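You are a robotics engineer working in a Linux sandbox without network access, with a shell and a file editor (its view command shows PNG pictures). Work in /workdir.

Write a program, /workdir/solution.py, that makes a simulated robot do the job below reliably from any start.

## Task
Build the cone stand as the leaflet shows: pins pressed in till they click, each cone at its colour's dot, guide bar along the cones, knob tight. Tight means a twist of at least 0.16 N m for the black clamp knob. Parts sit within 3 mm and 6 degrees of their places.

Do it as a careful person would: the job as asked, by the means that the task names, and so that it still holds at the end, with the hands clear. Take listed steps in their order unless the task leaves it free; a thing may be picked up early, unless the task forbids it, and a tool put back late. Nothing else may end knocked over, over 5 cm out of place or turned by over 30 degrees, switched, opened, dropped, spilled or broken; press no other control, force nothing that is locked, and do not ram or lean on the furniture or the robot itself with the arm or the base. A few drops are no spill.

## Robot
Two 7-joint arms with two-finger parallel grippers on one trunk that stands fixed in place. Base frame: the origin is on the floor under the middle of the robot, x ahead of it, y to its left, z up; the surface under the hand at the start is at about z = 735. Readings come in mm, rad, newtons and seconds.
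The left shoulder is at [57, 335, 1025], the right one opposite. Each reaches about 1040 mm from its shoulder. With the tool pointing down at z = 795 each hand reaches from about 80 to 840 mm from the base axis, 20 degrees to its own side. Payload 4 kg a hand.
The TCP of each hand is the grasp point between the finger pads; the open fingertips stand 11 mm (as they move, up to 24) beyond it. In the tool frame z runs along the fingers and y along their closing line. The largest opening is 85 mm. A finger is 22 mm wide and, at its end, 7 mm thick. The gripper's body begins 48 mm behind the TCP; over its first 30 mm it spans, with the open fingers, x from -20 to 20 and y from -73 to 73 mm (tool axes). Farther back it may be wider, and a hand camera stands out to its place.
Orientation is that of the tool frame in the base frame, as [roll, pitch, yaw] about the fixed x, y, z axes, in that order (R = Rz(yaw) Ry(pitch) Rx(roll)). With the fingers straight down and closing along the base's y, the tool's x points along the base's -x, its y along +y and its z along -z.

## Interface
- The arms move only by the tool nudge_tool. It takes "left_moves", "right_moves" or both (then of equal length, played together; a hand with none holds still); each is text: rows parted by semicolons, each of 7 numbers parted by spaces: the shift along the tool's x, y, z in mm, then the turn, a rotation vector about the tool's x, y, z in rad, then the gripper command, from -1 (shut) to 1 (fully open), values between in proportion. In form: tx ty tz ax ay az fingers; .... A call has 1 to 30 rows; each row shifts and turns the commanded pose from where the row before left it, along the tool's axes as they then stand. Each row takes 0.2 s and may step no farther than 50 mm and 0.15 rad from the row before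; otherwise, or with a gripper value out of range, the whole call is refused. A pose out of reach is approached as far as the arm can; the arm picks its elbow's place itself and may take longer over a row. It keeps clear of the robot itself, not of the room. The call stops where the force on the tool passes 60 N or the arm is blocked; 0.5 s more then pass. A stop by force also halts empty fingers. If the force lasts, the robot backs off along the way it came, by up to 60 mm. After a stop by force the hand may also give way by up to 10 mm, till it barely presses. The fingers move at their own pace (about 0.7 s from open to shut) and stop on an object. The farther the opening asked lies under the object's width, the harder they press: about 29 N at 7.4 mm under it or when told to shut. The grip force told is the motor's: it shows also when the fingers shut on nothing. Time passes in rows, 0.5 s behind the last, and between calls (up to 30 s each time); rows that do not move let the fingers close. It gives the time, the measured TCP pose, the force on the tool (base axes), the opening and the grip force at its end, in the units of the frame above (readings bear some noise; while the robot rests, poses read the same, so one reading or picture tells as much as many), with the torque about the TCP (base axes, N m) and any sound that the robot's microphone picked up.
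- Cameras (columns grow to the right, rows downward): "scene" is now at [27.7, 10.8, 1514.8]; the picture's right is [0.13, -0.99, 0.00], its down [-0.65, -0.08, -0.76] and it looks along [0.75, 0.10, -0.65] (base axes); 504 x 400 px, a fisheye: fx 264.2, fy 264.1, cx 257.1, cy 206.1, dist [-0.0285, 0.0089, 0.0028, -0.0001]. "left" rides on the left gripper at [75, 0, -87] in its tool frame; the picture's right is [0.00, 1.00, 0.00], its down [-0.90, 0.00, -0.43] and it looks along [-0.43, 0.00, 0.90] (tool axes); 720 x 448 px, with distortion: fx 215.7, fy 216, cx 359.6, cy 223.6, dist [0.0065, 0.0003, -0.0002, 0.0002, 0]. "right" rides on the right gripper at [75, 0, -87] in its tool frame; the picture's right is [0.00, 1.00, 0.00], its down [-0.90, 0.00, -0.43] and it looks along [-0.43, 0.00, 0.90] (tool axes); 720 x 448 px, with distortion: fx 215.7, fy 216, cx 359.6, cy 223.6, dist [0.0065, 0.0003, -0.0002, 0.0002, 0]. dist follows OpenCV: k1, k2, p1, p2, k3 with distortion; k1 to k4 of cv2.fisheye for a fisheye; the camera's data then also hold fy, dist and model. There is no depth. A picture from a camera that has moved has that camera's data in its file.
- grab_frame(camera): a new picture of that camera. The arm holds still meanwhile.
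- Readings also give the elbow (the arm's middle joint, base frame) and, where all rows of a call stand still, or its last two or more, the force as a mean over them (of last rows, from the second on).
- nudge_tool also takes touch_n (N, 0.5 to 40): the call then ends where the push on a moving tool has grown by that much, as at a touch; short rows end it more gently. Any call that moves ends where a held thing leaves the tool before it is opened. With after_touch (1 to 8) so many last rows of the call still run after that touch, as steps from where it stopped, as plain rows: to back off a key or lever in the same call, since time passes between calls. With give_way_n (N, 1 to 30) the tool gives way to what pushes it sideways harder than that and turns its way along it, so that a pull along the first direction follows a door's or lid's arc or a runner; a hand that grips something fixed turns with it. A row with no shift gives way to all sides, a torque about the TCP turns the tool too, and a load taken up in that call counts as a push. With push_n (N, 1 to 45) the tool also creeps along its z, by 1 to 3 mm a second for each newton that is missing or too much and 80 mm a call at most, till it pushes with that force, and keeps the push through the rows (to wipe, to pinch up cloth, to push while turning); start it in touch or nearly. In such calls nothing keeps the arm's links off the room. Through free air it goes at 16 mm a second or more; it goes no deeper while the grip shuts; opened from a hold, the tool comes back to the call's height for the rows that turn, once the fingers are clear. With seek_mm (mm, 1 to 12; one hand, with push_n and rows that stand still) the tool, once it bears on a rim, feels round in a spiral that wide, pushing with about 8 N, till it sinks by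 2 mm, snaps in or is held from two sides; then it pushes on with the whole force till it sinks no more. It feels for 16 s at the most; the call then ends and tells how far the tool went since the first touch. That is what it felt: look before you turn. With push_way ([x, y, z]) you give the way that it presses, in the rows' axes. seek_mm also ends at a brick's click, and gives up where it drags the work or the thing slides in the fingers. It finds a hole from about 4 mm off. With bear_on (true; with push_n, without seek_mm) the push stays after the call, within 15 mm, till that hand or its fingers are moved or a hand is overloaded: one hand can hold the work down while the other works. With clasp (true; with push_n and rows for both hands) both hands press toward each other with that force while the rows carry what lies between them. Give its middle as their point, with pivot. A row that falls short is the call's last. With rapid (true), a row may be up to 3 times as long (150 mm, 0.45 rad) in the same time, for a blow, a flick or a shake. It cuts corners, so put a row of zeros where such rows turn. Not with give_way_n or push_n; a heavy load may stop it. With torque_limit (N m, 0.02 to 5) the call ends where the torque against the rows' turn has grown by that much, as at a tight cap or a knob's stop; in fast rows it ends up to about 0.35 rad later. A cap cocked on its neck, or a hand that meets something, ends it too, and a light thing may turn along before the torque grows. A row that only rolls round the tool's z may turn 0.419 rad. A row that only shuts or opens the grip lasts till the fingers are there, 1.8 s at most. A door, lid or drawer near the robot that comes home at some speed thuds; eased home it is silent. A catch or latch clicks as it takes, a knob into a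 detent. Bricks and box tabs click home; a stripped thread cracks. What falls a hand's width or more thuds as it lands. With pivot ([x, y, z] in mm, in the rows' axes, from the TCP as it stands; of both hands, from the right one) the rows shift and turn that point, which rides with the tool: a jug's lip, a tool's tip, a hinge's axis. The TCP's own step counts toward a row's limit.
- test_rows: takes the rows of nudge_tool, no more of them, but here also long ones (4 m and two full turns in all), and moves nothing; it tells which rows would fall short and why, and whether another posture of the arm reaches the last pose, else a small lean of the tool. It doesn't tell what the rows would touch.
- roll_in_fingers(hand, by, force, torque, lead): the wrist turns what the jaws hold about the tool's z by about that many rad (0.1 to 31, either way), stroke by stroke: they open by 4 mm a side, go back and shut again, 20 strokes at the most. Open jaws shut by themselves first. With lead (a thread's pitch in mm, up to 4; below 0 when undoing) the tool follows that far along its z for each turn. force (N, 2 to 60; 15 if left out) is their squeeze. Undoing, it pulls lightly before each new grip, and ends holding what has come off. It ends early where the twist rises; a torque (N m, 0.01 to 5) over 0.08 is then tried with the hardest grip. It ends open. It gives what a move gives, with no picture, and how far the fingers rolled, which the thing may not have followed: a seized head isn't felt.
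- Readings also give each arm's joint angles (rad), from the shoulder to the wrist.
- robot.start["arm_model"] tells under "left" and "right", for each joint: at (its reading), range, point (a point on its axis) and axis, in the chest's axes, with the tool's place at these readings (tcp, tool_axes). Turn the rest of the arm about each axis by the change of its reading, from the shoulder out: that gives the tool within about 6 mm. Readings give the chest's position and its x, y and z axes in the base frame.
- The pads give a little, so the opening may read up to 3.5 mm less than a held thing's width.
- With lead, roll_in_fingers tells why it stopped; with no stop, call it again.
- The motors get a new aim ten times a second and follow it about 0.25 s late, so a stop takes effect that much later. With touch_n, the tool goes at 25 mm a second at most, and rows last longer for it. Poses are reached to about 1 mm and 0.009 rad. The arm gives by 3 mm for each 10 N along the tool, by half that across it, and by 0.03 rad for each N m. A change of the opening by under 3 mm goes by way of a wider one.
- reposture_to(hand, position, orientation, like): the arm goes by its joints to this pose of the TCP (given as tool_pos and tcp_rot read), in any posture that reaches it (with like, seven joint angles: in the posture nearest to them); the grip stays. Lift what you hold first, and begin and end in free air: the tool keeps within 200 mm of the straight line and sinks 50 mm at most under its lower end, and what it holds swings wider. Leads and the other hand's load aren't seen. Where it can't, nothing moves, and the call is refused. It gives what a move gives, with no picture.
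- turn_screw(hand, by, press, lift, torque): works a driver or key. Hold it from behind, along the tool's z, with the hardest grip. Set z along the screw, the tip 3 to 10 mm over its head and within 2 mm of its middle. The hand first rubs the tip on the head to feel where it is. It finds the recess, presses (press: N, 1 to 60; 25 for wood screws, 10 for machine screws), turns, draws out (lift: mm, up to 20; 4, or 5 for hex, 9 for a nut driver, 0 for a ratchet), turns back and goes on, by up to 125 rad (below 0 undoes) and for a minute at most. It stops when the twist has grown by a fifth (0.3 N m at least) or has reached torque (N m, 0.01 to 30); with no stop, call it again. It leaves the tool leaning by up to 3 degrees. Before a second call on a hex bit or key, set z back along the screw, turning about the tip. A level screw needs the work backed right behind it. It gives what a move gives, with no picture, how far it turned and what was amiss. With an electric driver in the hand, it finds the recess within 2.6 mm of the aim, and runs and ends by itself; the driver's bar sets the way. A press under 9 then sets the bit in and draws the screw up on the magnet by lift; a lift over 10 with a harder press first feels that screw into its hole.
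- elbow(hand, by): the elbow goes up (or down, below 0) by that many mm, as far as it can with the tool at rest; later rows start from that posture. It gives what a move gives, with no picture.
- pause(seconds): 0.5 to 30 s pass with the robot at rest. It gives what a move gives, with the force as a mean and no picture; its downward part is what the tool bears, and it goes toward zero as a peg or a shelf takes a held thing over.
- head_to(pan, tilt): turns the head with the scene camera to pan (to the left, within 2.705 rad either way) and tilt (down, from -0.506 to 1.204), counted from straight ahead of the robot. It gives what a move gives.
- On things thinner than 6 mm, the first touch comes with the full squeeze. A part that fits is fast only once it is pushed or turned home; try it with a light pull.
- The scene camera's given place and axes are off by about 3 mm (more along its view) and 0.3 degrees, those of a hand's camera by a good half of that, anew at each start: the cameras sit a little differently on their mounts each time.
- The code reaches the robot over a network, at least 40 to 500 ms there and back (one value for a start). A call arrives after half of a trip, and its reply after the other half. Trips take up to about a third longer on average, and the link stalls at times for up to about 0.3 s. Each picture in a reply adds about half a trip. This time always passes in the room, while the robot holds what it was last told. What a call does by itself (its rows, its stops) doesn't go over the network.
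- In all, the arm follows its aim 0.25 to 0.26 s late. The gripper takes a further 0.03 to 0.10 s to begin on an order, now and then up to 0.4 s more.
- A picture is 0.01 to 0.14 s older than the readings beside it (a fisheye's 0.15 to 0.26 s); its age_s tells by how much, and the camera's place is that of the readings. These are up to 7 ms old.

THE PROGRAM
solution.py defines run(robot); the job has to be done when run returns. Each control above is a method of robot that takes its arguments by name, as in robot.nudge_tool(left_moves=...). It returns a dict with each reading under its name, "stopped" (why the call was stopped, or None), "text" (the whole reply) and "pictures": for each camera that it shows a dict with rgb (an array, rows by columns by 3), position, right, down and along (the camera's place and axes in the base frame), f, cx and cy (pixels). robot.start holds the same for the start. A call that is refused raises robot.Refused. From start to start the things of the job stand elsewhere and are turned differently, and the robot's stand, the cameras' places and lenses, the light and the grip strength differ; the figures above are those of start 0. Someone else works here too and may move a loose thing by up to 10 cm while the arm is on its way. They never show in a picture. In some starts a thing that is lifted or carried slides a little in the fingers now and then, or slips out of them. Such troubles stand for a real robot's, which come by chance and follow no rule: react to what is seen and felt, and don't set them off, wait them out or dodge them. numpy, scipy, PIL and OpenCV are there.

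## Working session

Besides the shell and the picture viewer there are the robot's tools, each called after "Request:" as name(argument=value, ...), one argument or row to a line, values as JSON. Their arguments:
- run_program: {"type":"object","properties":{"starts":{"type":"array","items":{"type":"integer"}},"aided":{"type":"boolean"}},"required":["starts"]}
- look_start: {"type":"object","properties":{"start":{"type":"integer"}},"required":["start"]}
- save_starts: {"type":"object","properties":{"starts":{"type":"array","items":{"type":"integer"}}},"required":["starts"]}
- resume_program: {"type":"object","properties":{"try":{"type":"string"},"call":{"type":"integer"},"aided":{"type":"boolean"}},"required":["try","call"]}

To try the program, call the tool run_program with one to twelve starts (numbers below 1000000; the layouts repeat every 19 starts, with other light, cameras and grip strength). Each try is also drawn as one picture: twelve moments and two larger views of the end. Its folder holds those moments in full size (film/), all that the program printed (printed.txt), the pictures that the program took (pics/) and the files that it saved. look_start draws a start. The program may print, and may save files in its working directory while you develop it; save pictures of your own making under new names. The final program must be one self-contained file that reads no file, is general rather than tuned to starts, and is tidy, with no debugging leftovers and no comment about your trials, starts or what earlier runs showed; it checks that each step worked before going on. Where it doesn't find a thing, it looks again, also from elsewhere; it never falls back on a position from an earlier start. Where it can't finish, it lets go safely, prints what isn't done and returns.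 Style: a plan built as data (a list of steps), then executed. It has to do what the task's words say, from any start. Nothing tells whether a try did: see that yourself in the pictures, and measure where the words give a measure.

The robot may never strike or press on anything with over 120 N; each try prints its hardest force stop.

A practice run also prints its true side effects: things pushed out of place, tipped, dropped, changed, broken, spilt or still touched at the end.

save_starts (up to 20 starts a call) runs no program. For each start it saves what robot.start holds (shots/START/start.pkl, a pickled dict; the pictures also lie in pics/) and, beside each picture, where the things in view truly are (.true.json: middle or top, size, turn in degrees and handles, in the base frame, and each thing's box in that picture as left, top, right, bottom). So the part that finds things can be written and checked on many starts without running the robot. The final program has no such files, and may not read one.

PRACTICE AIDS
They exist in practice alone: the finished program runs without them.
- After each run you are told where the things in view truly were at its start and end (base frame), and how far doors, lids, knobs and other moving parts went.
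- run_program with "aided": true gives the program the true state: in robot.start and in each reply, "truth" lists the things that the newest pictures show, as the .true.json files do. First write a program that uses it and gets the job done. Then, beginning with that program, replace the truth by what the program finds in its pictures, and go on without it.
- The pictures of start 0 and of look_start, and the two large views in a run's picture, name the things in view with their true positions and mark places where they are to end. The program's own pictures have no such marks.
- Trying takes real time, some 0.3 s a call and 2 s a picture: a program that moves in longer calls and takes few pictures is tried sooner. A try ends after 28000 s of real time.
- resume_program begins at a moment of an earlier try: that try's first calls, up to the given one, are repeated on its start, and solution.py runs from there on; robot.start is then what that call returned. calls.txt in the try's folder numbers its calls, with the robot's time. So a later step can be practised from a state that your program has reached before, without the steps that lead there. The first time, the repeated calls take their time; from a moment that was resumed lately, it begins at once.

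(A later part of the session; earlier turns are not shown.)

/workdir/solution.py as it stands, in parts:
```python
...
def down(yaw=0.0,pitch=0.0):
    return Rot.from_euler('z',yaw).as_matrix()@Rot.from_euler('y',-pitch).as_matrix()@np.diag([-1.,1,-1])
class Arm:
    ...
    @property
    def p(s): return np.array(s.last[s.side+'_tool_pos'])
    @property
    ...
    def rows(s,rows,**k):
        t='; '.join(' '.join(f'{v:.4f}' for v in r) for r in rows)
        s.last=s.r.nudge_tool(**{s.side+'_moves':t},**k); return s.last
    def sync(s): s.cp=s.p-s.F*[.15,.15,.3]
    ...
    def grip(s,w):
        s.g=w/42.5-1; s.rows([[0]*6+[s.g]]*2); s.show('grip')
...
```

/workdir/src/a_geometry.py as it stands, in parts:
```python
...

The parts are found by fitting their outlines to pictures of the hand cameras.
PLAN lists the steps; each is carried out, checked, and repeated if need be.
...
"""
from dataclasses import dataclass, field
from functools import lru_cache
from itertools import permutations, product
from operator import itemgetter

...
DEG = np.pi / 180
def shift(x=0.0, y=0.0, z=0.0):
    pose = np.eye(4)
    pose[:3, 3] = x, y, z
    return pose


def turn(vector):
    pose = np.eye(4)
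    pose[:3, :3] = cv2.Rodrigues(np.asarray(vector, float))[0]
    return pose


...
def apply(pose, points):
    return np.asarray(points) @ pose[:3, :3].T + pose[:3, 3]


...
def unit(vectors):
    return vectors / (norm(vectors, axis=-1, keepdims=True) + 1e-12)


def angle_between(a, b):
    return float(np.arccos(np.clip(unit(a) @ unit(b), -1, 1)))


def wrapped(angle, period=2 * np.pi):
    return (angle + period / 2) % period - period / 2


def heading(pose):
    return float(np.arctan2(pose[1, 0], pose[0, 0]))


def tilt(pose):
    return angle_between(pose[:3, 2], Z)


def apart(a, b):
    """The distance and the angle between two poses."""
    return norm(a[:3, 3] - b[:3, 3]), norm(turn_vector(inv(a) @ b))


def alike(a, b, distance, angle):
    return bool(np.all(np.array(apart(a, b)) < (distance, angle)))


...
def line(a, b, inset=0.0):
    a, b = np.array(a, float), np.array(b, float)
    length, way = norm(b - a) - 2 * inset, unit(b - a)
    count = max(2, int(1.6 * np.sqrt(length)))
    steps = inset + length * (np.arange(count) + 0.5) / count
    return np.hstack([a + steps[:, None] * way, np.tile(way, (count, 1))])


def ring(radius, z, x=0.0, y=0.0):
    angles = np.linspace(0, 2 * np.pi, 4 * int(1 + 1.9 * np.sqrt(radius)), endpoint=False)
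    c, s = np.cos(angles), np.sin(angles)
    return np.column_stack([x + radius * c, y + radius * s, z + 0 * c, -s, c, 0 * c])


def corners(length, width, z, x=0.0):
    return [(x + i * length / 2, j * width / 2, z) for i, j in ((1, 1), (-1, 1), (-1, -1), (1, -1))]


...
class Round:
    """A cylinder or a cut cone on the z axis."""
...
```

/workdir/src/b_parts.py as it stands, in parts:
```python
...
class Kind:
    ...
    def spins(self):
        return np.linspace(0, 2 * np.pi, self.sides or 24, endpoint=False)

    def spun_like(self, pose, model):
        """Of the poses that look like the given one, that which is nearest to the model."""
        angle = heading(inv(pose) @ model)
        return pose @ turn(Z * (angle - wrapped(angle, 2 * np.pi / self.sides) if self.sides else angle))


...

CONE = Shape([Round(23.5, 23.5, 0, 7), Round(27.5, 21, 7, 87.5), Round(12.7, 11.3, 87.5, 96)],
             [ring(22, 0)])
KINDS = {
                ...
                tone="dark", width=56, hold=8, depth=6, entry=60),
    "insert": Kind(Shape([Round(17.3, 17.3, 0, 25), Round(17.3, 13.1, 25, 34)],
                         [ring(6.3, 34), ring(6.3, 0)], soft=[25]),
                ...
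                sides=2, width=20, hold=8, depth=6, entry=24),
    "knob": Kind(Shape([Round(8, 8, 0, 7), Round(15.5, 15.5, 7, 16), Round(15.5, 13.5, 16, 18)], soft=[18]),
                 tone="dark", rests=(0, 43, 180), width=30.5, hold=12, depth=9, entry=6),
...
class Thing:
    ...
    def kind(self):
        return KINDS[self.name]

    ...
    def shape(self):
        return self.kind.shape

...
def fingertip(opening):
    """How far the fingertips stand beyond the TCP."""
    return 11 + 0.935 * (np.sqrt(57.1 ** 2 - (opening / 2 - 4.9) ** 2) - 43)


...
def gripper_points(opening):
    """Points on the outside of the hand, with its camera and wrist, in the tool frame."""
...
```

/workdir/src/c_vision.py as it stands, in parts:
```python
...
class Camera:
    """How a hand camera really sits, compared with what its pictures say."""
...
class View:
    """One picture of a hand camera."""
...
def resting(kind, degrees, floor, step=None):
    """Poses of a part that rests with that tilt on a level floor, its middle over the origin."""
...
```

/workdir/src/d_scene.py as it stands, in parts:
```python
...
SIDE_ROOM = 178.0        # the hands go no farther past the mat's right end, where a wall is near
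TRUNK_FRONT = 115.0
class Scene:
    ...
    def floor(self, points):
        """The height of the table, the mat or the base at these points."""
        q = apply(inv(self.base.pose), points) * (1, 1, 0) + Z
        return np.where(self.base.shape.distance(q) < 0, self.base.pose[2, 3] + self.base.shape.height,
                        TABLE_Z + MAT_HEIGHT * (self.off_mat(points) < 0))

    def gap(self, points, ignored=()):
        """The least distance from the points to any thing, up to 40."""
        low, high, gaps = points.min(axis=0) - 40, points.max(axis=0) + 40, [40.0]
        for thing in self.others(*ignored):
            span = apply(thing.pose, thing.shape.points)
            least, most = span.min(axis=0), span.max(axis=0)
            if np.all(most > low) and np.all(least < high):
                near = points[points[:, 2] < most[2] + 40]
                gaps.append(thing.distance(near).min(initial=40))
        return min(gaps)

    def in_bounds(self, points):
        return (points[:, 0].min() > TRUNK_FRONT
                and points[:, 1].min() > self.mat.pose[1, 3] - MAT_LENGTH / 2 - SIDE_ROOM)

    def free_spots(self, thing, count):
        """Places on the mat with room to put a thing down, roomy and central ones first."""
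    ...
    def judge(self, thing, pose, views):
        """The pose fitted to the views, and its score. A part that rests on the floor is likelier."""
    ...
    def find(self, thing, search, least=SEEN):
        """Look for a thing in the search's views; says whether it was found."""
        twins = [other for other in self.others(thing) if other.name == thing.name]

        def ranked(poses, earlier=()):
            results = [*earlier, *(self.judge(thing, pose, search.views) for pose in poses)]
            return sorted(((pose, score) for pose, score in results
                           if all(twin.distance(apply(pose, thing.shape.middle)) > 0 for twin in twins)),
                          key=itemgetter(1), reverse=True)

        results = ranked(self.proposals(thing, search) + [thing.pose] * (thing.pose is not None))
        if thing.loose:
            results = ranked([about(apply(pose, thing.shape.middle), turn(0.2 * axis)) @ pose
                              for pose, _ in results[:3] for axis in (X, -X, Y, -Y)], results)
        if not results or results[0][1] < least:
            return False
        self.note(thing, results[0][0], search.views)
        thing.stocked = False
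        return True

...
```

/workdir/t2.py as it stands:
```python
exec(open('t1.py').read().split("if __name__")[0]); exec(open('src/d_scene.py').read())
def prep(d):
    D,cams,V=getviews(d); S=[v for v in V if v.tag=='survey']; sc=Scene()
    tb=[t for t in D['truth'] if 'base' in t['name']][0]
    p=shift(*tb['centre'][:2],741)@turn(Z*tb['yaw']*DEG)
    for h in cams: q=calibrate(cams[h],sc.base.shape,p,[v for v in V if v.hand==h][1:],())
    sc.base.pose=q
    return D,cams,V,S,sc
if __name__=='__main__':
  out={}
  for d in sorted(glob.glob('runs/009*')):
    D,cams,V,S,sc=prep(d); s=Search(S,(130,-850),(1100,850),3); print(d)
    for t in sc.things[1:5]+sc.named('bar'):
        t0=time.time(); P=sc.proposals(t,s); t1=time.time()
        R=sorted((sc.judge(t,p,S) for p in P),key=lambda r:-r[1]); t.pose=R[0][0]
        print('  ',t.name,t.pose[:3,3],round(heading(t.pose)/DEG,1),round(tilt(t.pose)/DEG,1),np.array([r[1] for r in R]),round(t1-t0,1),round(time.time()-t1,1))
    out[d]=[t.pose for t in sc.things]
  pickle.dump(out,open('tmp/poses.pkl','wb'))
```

View /workdir/tmp/m.png

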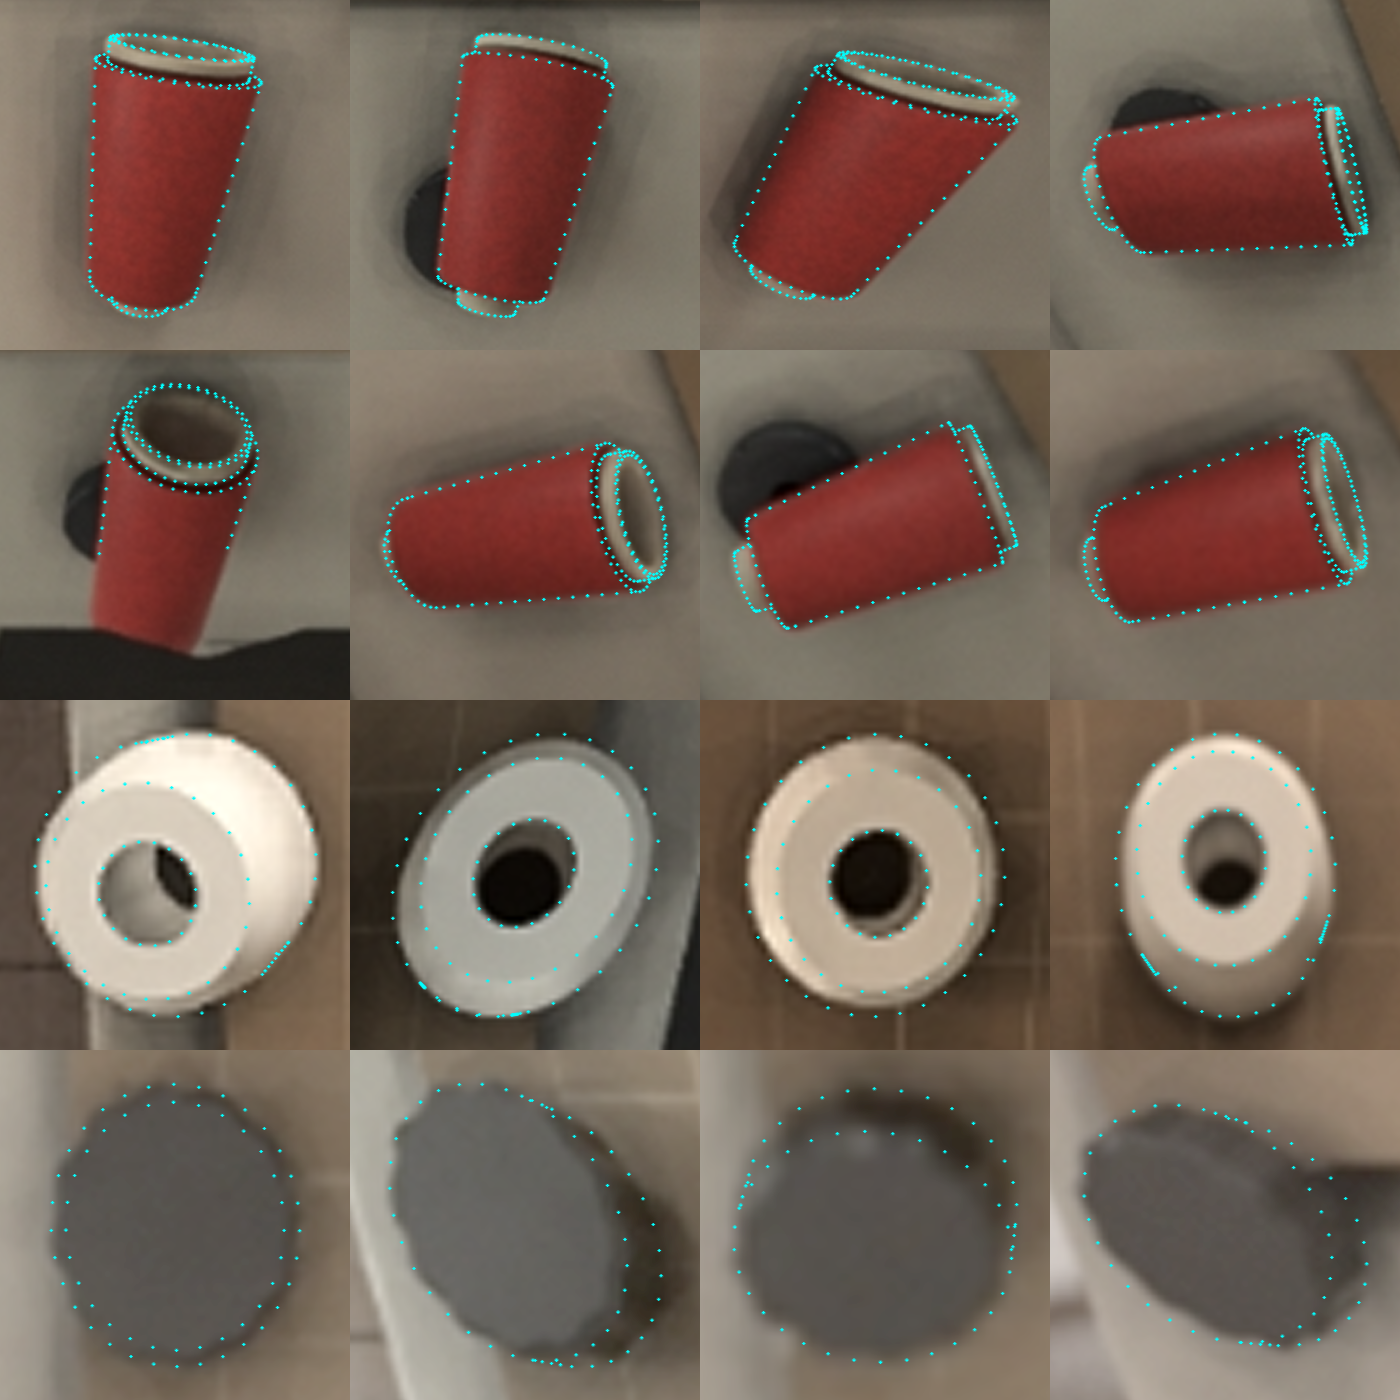

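```bash
cd /workdir && python - <<'E'
s=open('src/b_parts.py').read()
s=s.replace("""[Round(23.5, 23.5, 0, 7), Round(27.5, 21, 7, 87.5), Round(12.7, 11.3, 87.5, 96)],
             [ring(22, 0)])""","""[Round(23, 23, 0, 5), Round(27.5, 21, 5, 87.5), Round(12.7, 11.3, 87.5, 96)],
             [ring(18.5, 0)])""").replace("Round(17.3, 17.3, 0, 25), Round(17.3, 13.1, 25, 34)","Round(17.5, 16.4, 0, 25), Round(16.4, 13.1, 25, 34)")
s=s.replace("[Round(8, 8, 0, 7), Round(15.5, 15.5, 7, 16), Round(15.5, 13.5, 16, 18)], soft=[18])","[Round(8, 8, 0, 8), Round(15.1, 15.1, 8, 17.3)])")
open('src/b_parts.py','w').write(s)
s=open('src/d_scene.py').read()
a=s.index('        twins = ['); b=s.index('        results = ranked(self.prop')
s=s[:a]+'''        def ranked(poses, earlier=()):
            results = [self.judge(thing, pose, search.views) for pose in poses]
            results = [result for result in results if not self.overlaps(thing, result[0])]
            return sorted([*earlier, *results], key=itemgetter(1), reverse=True)

'''+s[b:]
s=s.replace('''    def in_bounds''','''    def overlaps(self, thing, pose):
        core = thing.shape.middle + 0.6 * (thing.shape.points - thing.shape.middle)
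        return thing.loose and self.gap(apply(pose, core), [thing]) < -1

    def in_bounds''')
open('src/d_scene.py','w').write(s)
E
python t4.py
```

```text
runs/009_start20 {'yellow': -135, 'green': -55, 'red': 55, 'blue': 135}
   insert [0.98 0.54 0.  ] tilt 0 0 0.55 alt 0.48 [263.11 410.12 735.  ] 0
40
runs/009_start22 {'yellow': -135, 'green': -55, 'red': 55, 'blue': 135}
   blue cone [1.04 0.43 0.68] tilt 10 8 0.72 alt 0.57 [656.22 257.77 742.95] 17
   knob [ 314.11 -460.17  745.25] 13 0.65 alt 0.46 [641.82 457.12 735.  ] 0
45
runs/009_start23 {'yellow': -135, 'green': -55, 'red': 55, 'blue': 135}
   green cone [ 1.19 -1.91 -0.57] tilt 94 94 0.71 alt 0.15 [625.63 360.43 762.78] 94
   knob [ 0.78  0.45 -0.35] tilt 0 0 0.66 alt 0.51 [663.67 358.48 752.3 ] 180
45
runs/009_start24 {'yellow': -135, 'green': -55, 'red': 55, 'blue': 135}
   green cone [0.41 0.36 0.  ] tilt 0 0 0.73 alt 0.59 [434.49 460.34 744.79] 11
49
runs/009_start26 {'yellow': -135, 'green': -55, 'red': 55, 'blue': 135}
   holder [ 364.73 -224.88  752.  ] 0 0.49 alt 0.37 [617.71 157.62 741.  ] 0
47
runs/009_start27 {'yellow': -135, 'green': -55, 'red': 55, 'blue': 135}
   rack [360.49 135.09 751.  ] 0 0.53 alt 0.33 [470.26 -32.72 741.  ] 0
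   knob [ 305.21 -316.82  749.65] 0 0.57 alt 0.47 [ 309.05 -329.53  746.42] 43
43
runs/009_start31 {'yellow': -135, 'green': -55, 'red': 55, 'blue': 135}
   red cone [ 0.53 -0.51 -1.46] tilt 78 79 0.55 alt 0.41 [ 526.03 -517.69  762.76] 94
   insert [ 0.17 -0.13 -0.09] tilt 14 15 0.73 alt 0.54 [ 532.3  -537.17  735.  ] 0
   knob [ 362.4  -457.16  749.65] 0 0.72 alt 0.58 [ 360.62 -467.31  735.84] 28
41
runs/009_start35 {'yellow': -135, 'green': -55, 'red': 55, 'blue': 135}
45
```

```bash
cd /workdir && cat > src/e_arm.py <<'E'
# ---------------------------------------------------------------- the arms

DOWN = turn(Y * np.pi)
SHOULDER = np.array([57.0, -335.0, 1025.0])    # the right one; the left arm is its mirror image
UPPER_ARM, FOREARM, HAND = 421.0, 314.0, 309.5
SHORTEST_SPAN, LONGEST_SPAN = 262.0, 724.0     # from shoulder to wrist
JOINT_LIMITS = np.array([1.9, 2.1, 0.1, 2.5, 1.6, 1.95, 2.93])


class Trouble(Exception):
    """Something didn't go as it should."""


class Slipped(Trouble):
    """The hand no longer holds its part."""


class Arm:
    """One arm, kept with its elbow up, and what its hand holds."""

    def __init__(self, robot, side):
        self.robot, self.side, self.reply = robot, side, robot.start
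        self.sign = 1 if side == "left" else -1
        self.mirror = np.diag([1.0, -self.sign, 1.0, 1.0])
        self.shoulder = apply(self.mirror, SHOULDER)
        self.aim = self.pose
        self.opening = FULL_OPENING
        self.camera = Camera(robot.start["pictures"][side], self.aim[:3, 3])
        self.held, self.grip = None, None    # a thing, and its pose in the tool frame
        self.barred = []                     # poses that led to trouble

    def reading(self, name):
        return self.reply[f"{self.side}_{name}"]

    @property
    def pose(self):
        pose = shift(*self.reading("tool_pos"))
        pose[:3, :3] = Rotation.from_euler("xyz", self.reading("tcp_rot")).as_matrix()
        return pose

    def heard(self, *sounds):
        return any(sound in str(self.reply.get("heard")) for sound in sounds)

    def body(self):
        """Points on the hand and on what it holds, in the tool frame."""
        if self.held is None:
            return gripper_points(round(self.opening))
        return np.vstack([gripper_points(round(self.held.kind.width)),
                          apply(self.grip, self.held.shape.points)])

    def span(self, pose):
        return norm(apply(pose, -HAND * Z) - self.shoulder)

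    def posture(self, pose):
        """The joint angles for a pose, or None if it is out of reach."""
        span = self.span(pose)
        if not SHORTEST_SPAN <= span <= LONGEST_SPAN:
            return None
        pose = self.mirror @ pose @ self.mirror
        x, y, z = apply(pose, -HAND * Z) - SHOULDER
        swing = np.arctan2(y, x)
        bend = np.arccos((span ** 2 - UPPER_ARM ** 2 - FOREARM ** 2) / (2 * UPPER_ARM * FOREARM))
        lean = np.arccos(z / span) - np.arctan2(FOREARM * np.sin(bend), UPPER_ARM + FOREARM * np.cos(bend))
        wrist = turn(Y * -(lean + bend)) @ turn(Z * -swing) @ pose
        twist = wrapped(np.arctan2(wrist[1, 2], wrist[0, 2]), np.pi)
        wrist = turn(Z * -twist) @ wrist
        flex = np.arctan2(wrist[0, 2], wrist[2, 2])
        roll = wrapped(np.pi - heading(turn(Y * -flex) @ wrist))
        joints = np.array([swing, lean, 0, bend, -twist, flex, roll])
        return joints if np.all(abs(joints) < JOINT_LIMITS) else None

    def pose_at(self, joints):
        swing, lean, _, bend, twist, flex, roll = joints
        pose = (shift(*SHOULDER) @ turn(Z * swing) @ turn(Y * lean) @ shift(z=UPPER_ARM)
                @ turn(Y * bend) @ shift(z=FOREARM) @ turn(Z * -twist)
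                @ turn(Y * flex) @ shift(z=HAND) @ turn(Z * (np.pi - roll)))
        return self.mirror @ pose @ self.mirror

    def within_reach(self, pose):
        """The pose, moved level toward the shoulder or away from it as far as the arm needs."""
        way = apply(pose, -HAND * Z) - self.shoulder
        span = np.clip(norm(way), SHORTEST_SPAN + 1, LONGEST_SPAN - 1)
        level = way * (1, 1, 0)
        return shift(*unit(level) * (np.sqrt(max(span ** 2 - way[2] ** 2, 0)) - norm(level))) @ pose

    def call(self, control, **arguments):
        """Run one of the robot's controls; gives why it stopped early, or None."""
        try:
            self.reply = getattr(self.robot, control)(**arguments)
        except self.robot.Refused as refusal:
            raise Trouble(f"the robot refused a move: {refusal}") from refusal
        return self.reply["stopped"]

    def arrived(self, goal, stopped):
        """Take stock after a move: where the hand is, and whether it still holds its part."""
        short = not stopped and not alike(self.pose, goal, 7 + 0.3 * norm(self.reading("force")), 3 * DEG)
        self.aim = self.pose if stopped or short else goal
        if self.held and ("left the tool" in (stopped or "") or self.reading("width") < 3):
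            self.lose()
        if short:
            raise Trouble(f"the {self.side} arm fell short")

    def lose(self):
        thing, self.held = self.held, None
        thing.pose, thing.known = self.pose @ self.grip, False
        raise Slipped(f"the {thing.name} is not in the {self.side} hand")

    def rows(self, rows, **options):
        fingers = 2 * self.opening / FULL_OPENING - 1
        text = "; ".join(" ".join(f"{value:.4f}" for value in (*row, fingers)) for row in rows)
        return self.call("nudge_tool", **{f"{self.side}_moves": text}, **options)

    def slide(self, way, step=30.0, touch=None):
        """Move in a straight line; says whether the hand met something."""
        count = int(np.clip(np.ceil(norm(way) / step), 1, 30))
        stopped = self.rows([[*(way @ self.aim[:3, :3] / count), 0, 0, 0]] * count,
                            **({"touch_n": touch} if touch else {}))
        self.arrived(shift(*way) @ self.aim, stopped)
        if stopped and not touch:
            raise Trouble(f"the {self.side} hand was stopped: {stopped}")
        return bool(stopped)

    def jump(self, goal):
        """Move by the joints, through free air."""
        joints = self.posture(goal)
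        if joints is None or alike(self.aim, goal, 12, 6 * DEG):
            joints = self.reading("joint angles")
        stopped = self.call("reposture_to", hand=self.side, position=goal[:3, 3].tolist(),
                            orientation=Rotation.from_matrix(goal[:3, :3]).as_euler("xyz").tolist(),
                            like=[float(angle) for angle in joints])
        self.arrived(goal, stopped)
        if stopped:
            raise Trouble(f"the {self.side} hand was stopped: {stopped}")

    def push(self, way, force, **options):
        """Bear on something with a steady force."""
        stopped = self.rows(np.zeros((6, 6)), push_n=force,
                            push_way=(way @ self.aim[:3, :3]).tolist(), **options)
        self.arrived(self.pose, stopped)

    def spread(self, opening):
        """Open or shut the fingers."""
        if opening != self.opening:
            self.opening = opening
            self.rows(np.zeros((2, 6)))

    def look(self):
        picture = self.robot.grab_frame(camera=self.side)["pictures"][self.side]
        view = View(picture, self.camera, min(self.reading("width"), FULL_OPENING))
        if self.held:
            self.held.pose = view.tool @ self.grip
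        return view


E
cat > src/f_planner.py <<'E'
# ---------------------------------------------------------------- grasps and routes

PITCHES = (0, 12, -12, 24, -24, 36, -36, 48, -48, 60, -60, 75, -75, 90, -90, 110, -110, 130, -130)
PLAY = 14.0          # the fingers open this much wider than a part
CRUISE = 130.0       # least height over the table at which a hand or its load crosses it
REGRASP_COST = 8.0


@dataclass
class Grasp:
    """A pose of the tool on a part, and the pose in free air from which it is approached."""
    arm: Arm
    pose: np.ndarray
    hover: np.ndarray
    cost: float


class Planner:
    """Chooses hands, grasps and routes that are in reach and clear of the things."""

    def __init__(self, scene, arms):
        self.scene, self.arms = scene, arms

    def tool_on(self, kind, pose, spin, pitch):
        """The tool's pose on a part, the fingertips just clear of the floor; None if they miss it."""
        tip = fingertip(kind.width)
        tool = (pose @ shift(z=kind.hold) @ turn(Z * spin) @ turn(Y * (pitch * DEG + np.pi))
                @ shift(z=kind.depth - tip))
        if tool[2, 2] > 0.1 or abs(tool[2, 1]) > 0.36:
            return None
        tips = apply(tool, corners(22, kind.width, tip) + corners(22, kind.width + 14, tip)
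                     + corners(22, kind.width + PLAY + 16, fingertip(kind.width + PLAY)))
        tool = shift(z=max((self.scene.floor(tips) + 1.8 - tips[:, 2]).max(), 0)) @ tool
        x, y, z = apply(inv(tool) @ pose, Z * kind.hold)
        return tool @ shift(y=y) if z < tip - 2 and abs(x) < 9 else None

    def rated(self, thing, pose, tool, lift, arms):
        """The grasp for each arm that can bring the tool there from above."""
        way = unit(Z - tool[:3, 1] * tool[2, 1])
        hover = shift(*way * lift) @ tool
        grasps = []
        for arm in arms:
            postures = [arm.posture(tool), arm.posture(hover)]
            if all(joints is not None and abs(joints[4]) < 1.4 for joints in postures):
                strain = max(arm.span(hover) - 700, 0) / 8 + 4 * max(abs(postures[0][6]) - 2.4, 0)
                strain += 15 * sum(alike(hover, barred, 25, 20 * DEG) for barred in arm.barred)
                grasps.append(Grasp(arm, tool, hover, strain + 0.1 * abs(postures[0][6])))
        if not grasps:
            return []
        hand = apply(tool, gripper_points(round(thing.kind.width + PLAY)))
        if not self.scene.in_bounds(hand) or hand[norm(hand - tool[:3, 3], axis=1) > 70, 2].min() < TABLE_Z + 12:
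            return []
        gap = self.scene.gap(hand, [thing])
        for rise in np.arange(15, lift, 15):
            if gap > 2:
                gap = min(gap, self.scene.gap(hand + way * rise, [thing]))
        cost = max(14 - gap, 0) ** 2 / 10 + 5 * angle_between(tool[:3, 2], -Z) ** 2
        return [replace(grasp, cost=grasp.cost + cost) for grasp in grasps if gap > 2]

    def options(self, thing, pose, lift):
        """The best grasp of a thing in that pose, for each arm and pitch that has one."""
        best = {}
        points = apply(pose, thing.shape.points)
        if any(self.scene.gap(points + Z * rise, [thing]) < -4 for rise in (8, 16, 30)):
            return best
        for pitch, spin in product(PITCHES, thing.kind.spins()):
            tool = self.tool_on(thing.kind, levelled(thing.kind, pose), spin, pitch)
            for grasp in self.rated(thing, pose, tool, lift, self.arms) if tool is not None else ():
                grasp.cost += abs(pitch) / 30
                if grasp.cost < best.setdefault((grasp.arm, pitch), grasp).cost:
                    best[grasp.arm, pitch] = grasp
        return best

    def stages(self, thing):
        """Poses in which a thing can be put down on the mat for a new grip."""
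        return [shift(*spot[:2]) @ pose for spot in self.scene.free_spots(thing, 4)
                for degrees in thing.kind.rests if degrees < 180
                for pose in resting(thing.kind, degrees, spot[2], 45 * DEG)]

    def first_move(self, thing, goal, direct=True, indirect=True):
        """The cheapest way to bring a thing to the goal: its cost, the grasp, and where it goes first."""
        def link(starts, ends):
            pairs = [(grasp.cost + ends[key].cost, grasp) for key, grasp in starts.items() if key in ends]
            return min(pairs, key=itemgetter(0), default=(np.inf, None))

        starts = self.options(thing, thing.pose, approach(thing))
        ends = self.options(thing, goal, thing.kind.entry + 10)
        moves = [(*link(starts, ends if direct else {}), None)]
        if indirect and starts:
            stages = [(pose, self.options(thing, pose, 30)) for pose in self.stages(thing)]
            onward = [link(options, ends)[0] for _, options in stages]
            for (pose, options), rest in zip(stages, onward):
                rest = min(rest, *(link(options, other)[0] + REGRASP_COST + last
                                   for (_, other), last in zip(stages, onward)))
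                cost, grasp = link(starts, options)
                moves.append((cost + REGRASP_COST + rest, grasp, pose))
        return min(moves, key=itemgetter(0))

    def delivery(self, arm, goal, lift):
        """The best pose of the hand that puts its part, as it is held, at the goal."""
        thing = arm.held
        goal = levelled(thing.kind, goal)
        grasps = [grasp for spin in thing.kind.spins()
                  for grasp in self.rated(thing, goal, goal @ turn(Z * spin) @ inv(arm.grip), lift, [arm])]
        return min(grasps, key=attrgetter("cost"), default=None)

    def slack(self, arm, stops):
        """By how much the hand keeps more room than it needs on its way through these poses."""
        postures = [arm.posture(stop) for stop in stops]
        if any(joints is None for joints in postures[1:]):
            return -np.inf
        body, ignored = arm.body(), [arm.held]
        ends = [(stop[:2, 3], self.scene.gap(apply(stop, body), ignored) - 3) for stop in (stops[0], stops[-1])]
        least = np.inf
        for (a, start), (b, end) in pairwise(zip(stops, postures)):
            distance, angle = apart(a, b)
            for share in np.linspace(0, 1, int(distance / 20 + angle / 0.15) + 3)[1:]:
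                straight = shift(*(b - a)[:3, 3] * share) @ a
                pose = straight if start is None else arm.pose_at(start + share * (end - start))
                points = apply(pose, body)
                if apart(pose, straight)[0] > 120 or not self.scene.in_bounds(points + (5, 5, 0)):
                    return -np.inf
                wanted = min(18, *(gap + 0.15 * norm(pose[:2, 3] - place) for place, gap in ends))
                least = min(least, self.scene.gap(points, ignored) - wanted)
        return least

    def route(self, arm, goal):
        """Poses through which the hand gets to the goal: up, across and down."""
        body, routes = arm.body(), []
        nearby = alike(shift(z=(goal - arm.aim)[2, 3]) @ arm.aim, goal, 45, 25 * DEG)
        for height in [0] * nearby + list(CRUISE + np.arange(0, 180, 25)):
            first, last = (
                arm.within_reach(shift(z=max(TABLE_Z + height - apply(pose, body)[:, 2].min(), 0)) @ pose)
                for pose in (arm.aim, goal))
            stops = [arm.aim]
            for stop in (first, *between(arm, first, last), last):
                if not alike(stop, stops[-1], 4, DEG) and not alike(stop, goal, 4, DEG):
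                    stops.append(stop)
            routes.append((self.slack(arm, stops + [goal]), stops[1:] + [goal]))
            if routes[-1][0] >= 0:
                break
        slack, stops = max(routes, key=itemgetter(0))
        if slack < -6:
            raise Trouble(f"the {self.side} hand has no free way")
        return stops

    def vantage(self, arm, spot, height, yaw):
        """A free pose that looks down on a spot, turned as near to that yaw as the arm allows."""
        for lift, change in product((0, 50, 100, 150), sorted(range(-165, 181, 15), key=abs)):
            place = shift(spot[0], spot[1], TABLE_Z + height + lift)
            pose = arm.within_reach(place @ turn(Z * (yaw + change * DEG)) @ DOWN)
            points = apply(pose, arm.body())
            if (arm.posture(pose) is not None and self.scene.in_bounds(points)
                    and self.scene.gap(points, [arm.held]) > 22):
                return pose
        raise Trouble(f"the {self.side} hand can't get a view from there")


def between(arm, first, last):
    """Stops that keep a long move of the joints near the straight line."""
    start, end = arm.posture(first), arm.posture(last)
    if start is None or end is None:
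        return
    for share in np.linspace(0, 1, int(apart(first, last)[0] / 280) + 2)[1:-1]:
        pose = arm.pose_at(start + share * (end - start))
        pose[:3, 3] = (first + share * (last - first))[:3, 3]
        yield arm.within_reach(pose)


def levelled(kind, pose):
    """The same look of a round part, with its x axis level."""
    if kind.sides:
        return pose
    axis = pose[:3, 2] if tilt(pose) > DEG else X
    return kind.spun_like(pose, turn(Z * np.arctan2(axis[0], -axis[1])) @ turn(X * tilt(pose)))


def approach(thing):
    """From how far above its grasp the hand looks at a thing and comes down on it."""
    grip_z = apply(thing.pose, Z * thing.kind.hold)[2]
    return apply(thing.pose, thing.shape.points)[:, 2].max() - grip_z + thing.kind.depth + 22


E
python - <<'E'
s=open('/workdir/src/d_scene.py').read()
s=s.replace('''        """The least distance from the points to any thing, up to 40."""
''','''        """The least distance from the points to any thing, up to 40. The base's top counts as floor."""
''').replace("near = points[points[:, 2] < most[2] + 40]","near = points[points[:, 2] < most[2] + (1 if thing is self.base else 40)]")
s=s.replace('''        return (points[:, 0].min() > TRUNK_FRONT
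                and points[:, 1].min() > self.mat.pose[1, 3] - MAT_LENGTH / 2 - SIDE_ROOM)
''','''        side = self.mat.pose[1, 3] - MAT_LENGTH / 2 - SIDE_ROOM if self.mat.known else -np.inf
        return points[:, 0].min() > TRUNK_FRONT and points[:, 1].min() > side
''')
open('/workdir/src/d_scene.py','w').write(s)
s=open('/workdir/src/a_geometry.py').read()
s=s.replace("import dataclass, field","import dataclass, field, replace").replace("import permutations, product","import pairwise, permutations, product").replace("import itemgetter","import attrgetter, itemgetter")
open('/workdir/src/a_geometry.py','w').write(s)
E
grep -n "heard" -r runs/005_start0/log.txt runs/008_start0/log.txt | head -5 | cut -c1-300; grep -n "roll" runs/008_start0/log.txt | cut -c1-420 | tail -6; grep -n "heard" runs/00[5-8]*/solution.py | head
```

```text
runs/005_start0/log.txt:11:push20{} 38.2 [641.6, -164.4, 824.2]  F [-6.5, -2.0, 19.2] T [-0.04, 0.37, -0.04] w 12.1 29.1  heard: snap
19:roll 328.2 [638.1, -109.9, 973.3]  F [0.7, 0.7, -0.7] T [0.01, 0.01, -0.01] w 44.9 0.1  fingers rolled: 6.283 strokes: 3
22:roll 390.9 [640.2, -110.3, 972.1]  F [0.5, 0.9, 0.3] T [-0.02, 0.02, 0.03] w 44.9 0.0  fingers rolled: 13.614 strokes: 5
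25:roll 450.8 [639.9, -109.0, 970.5]  F [0.7, 0.2, -0.4] T [0.0, 0.0, 0.01] w 45.8 0.0  fingers rolled: 12.566 strokes: 5
28:roll 492.9 [639.3, -110.9, 970.7]  F [-0.6, -0.2, 0.0] T [0.01, -0.02, 0.03] w 46.0 0.0 the twist at the wrist rose to the torque asked for fingers rolled: 5.742 strokes: 4 stopped: the twist at the wrist rose to the torque asked for
```

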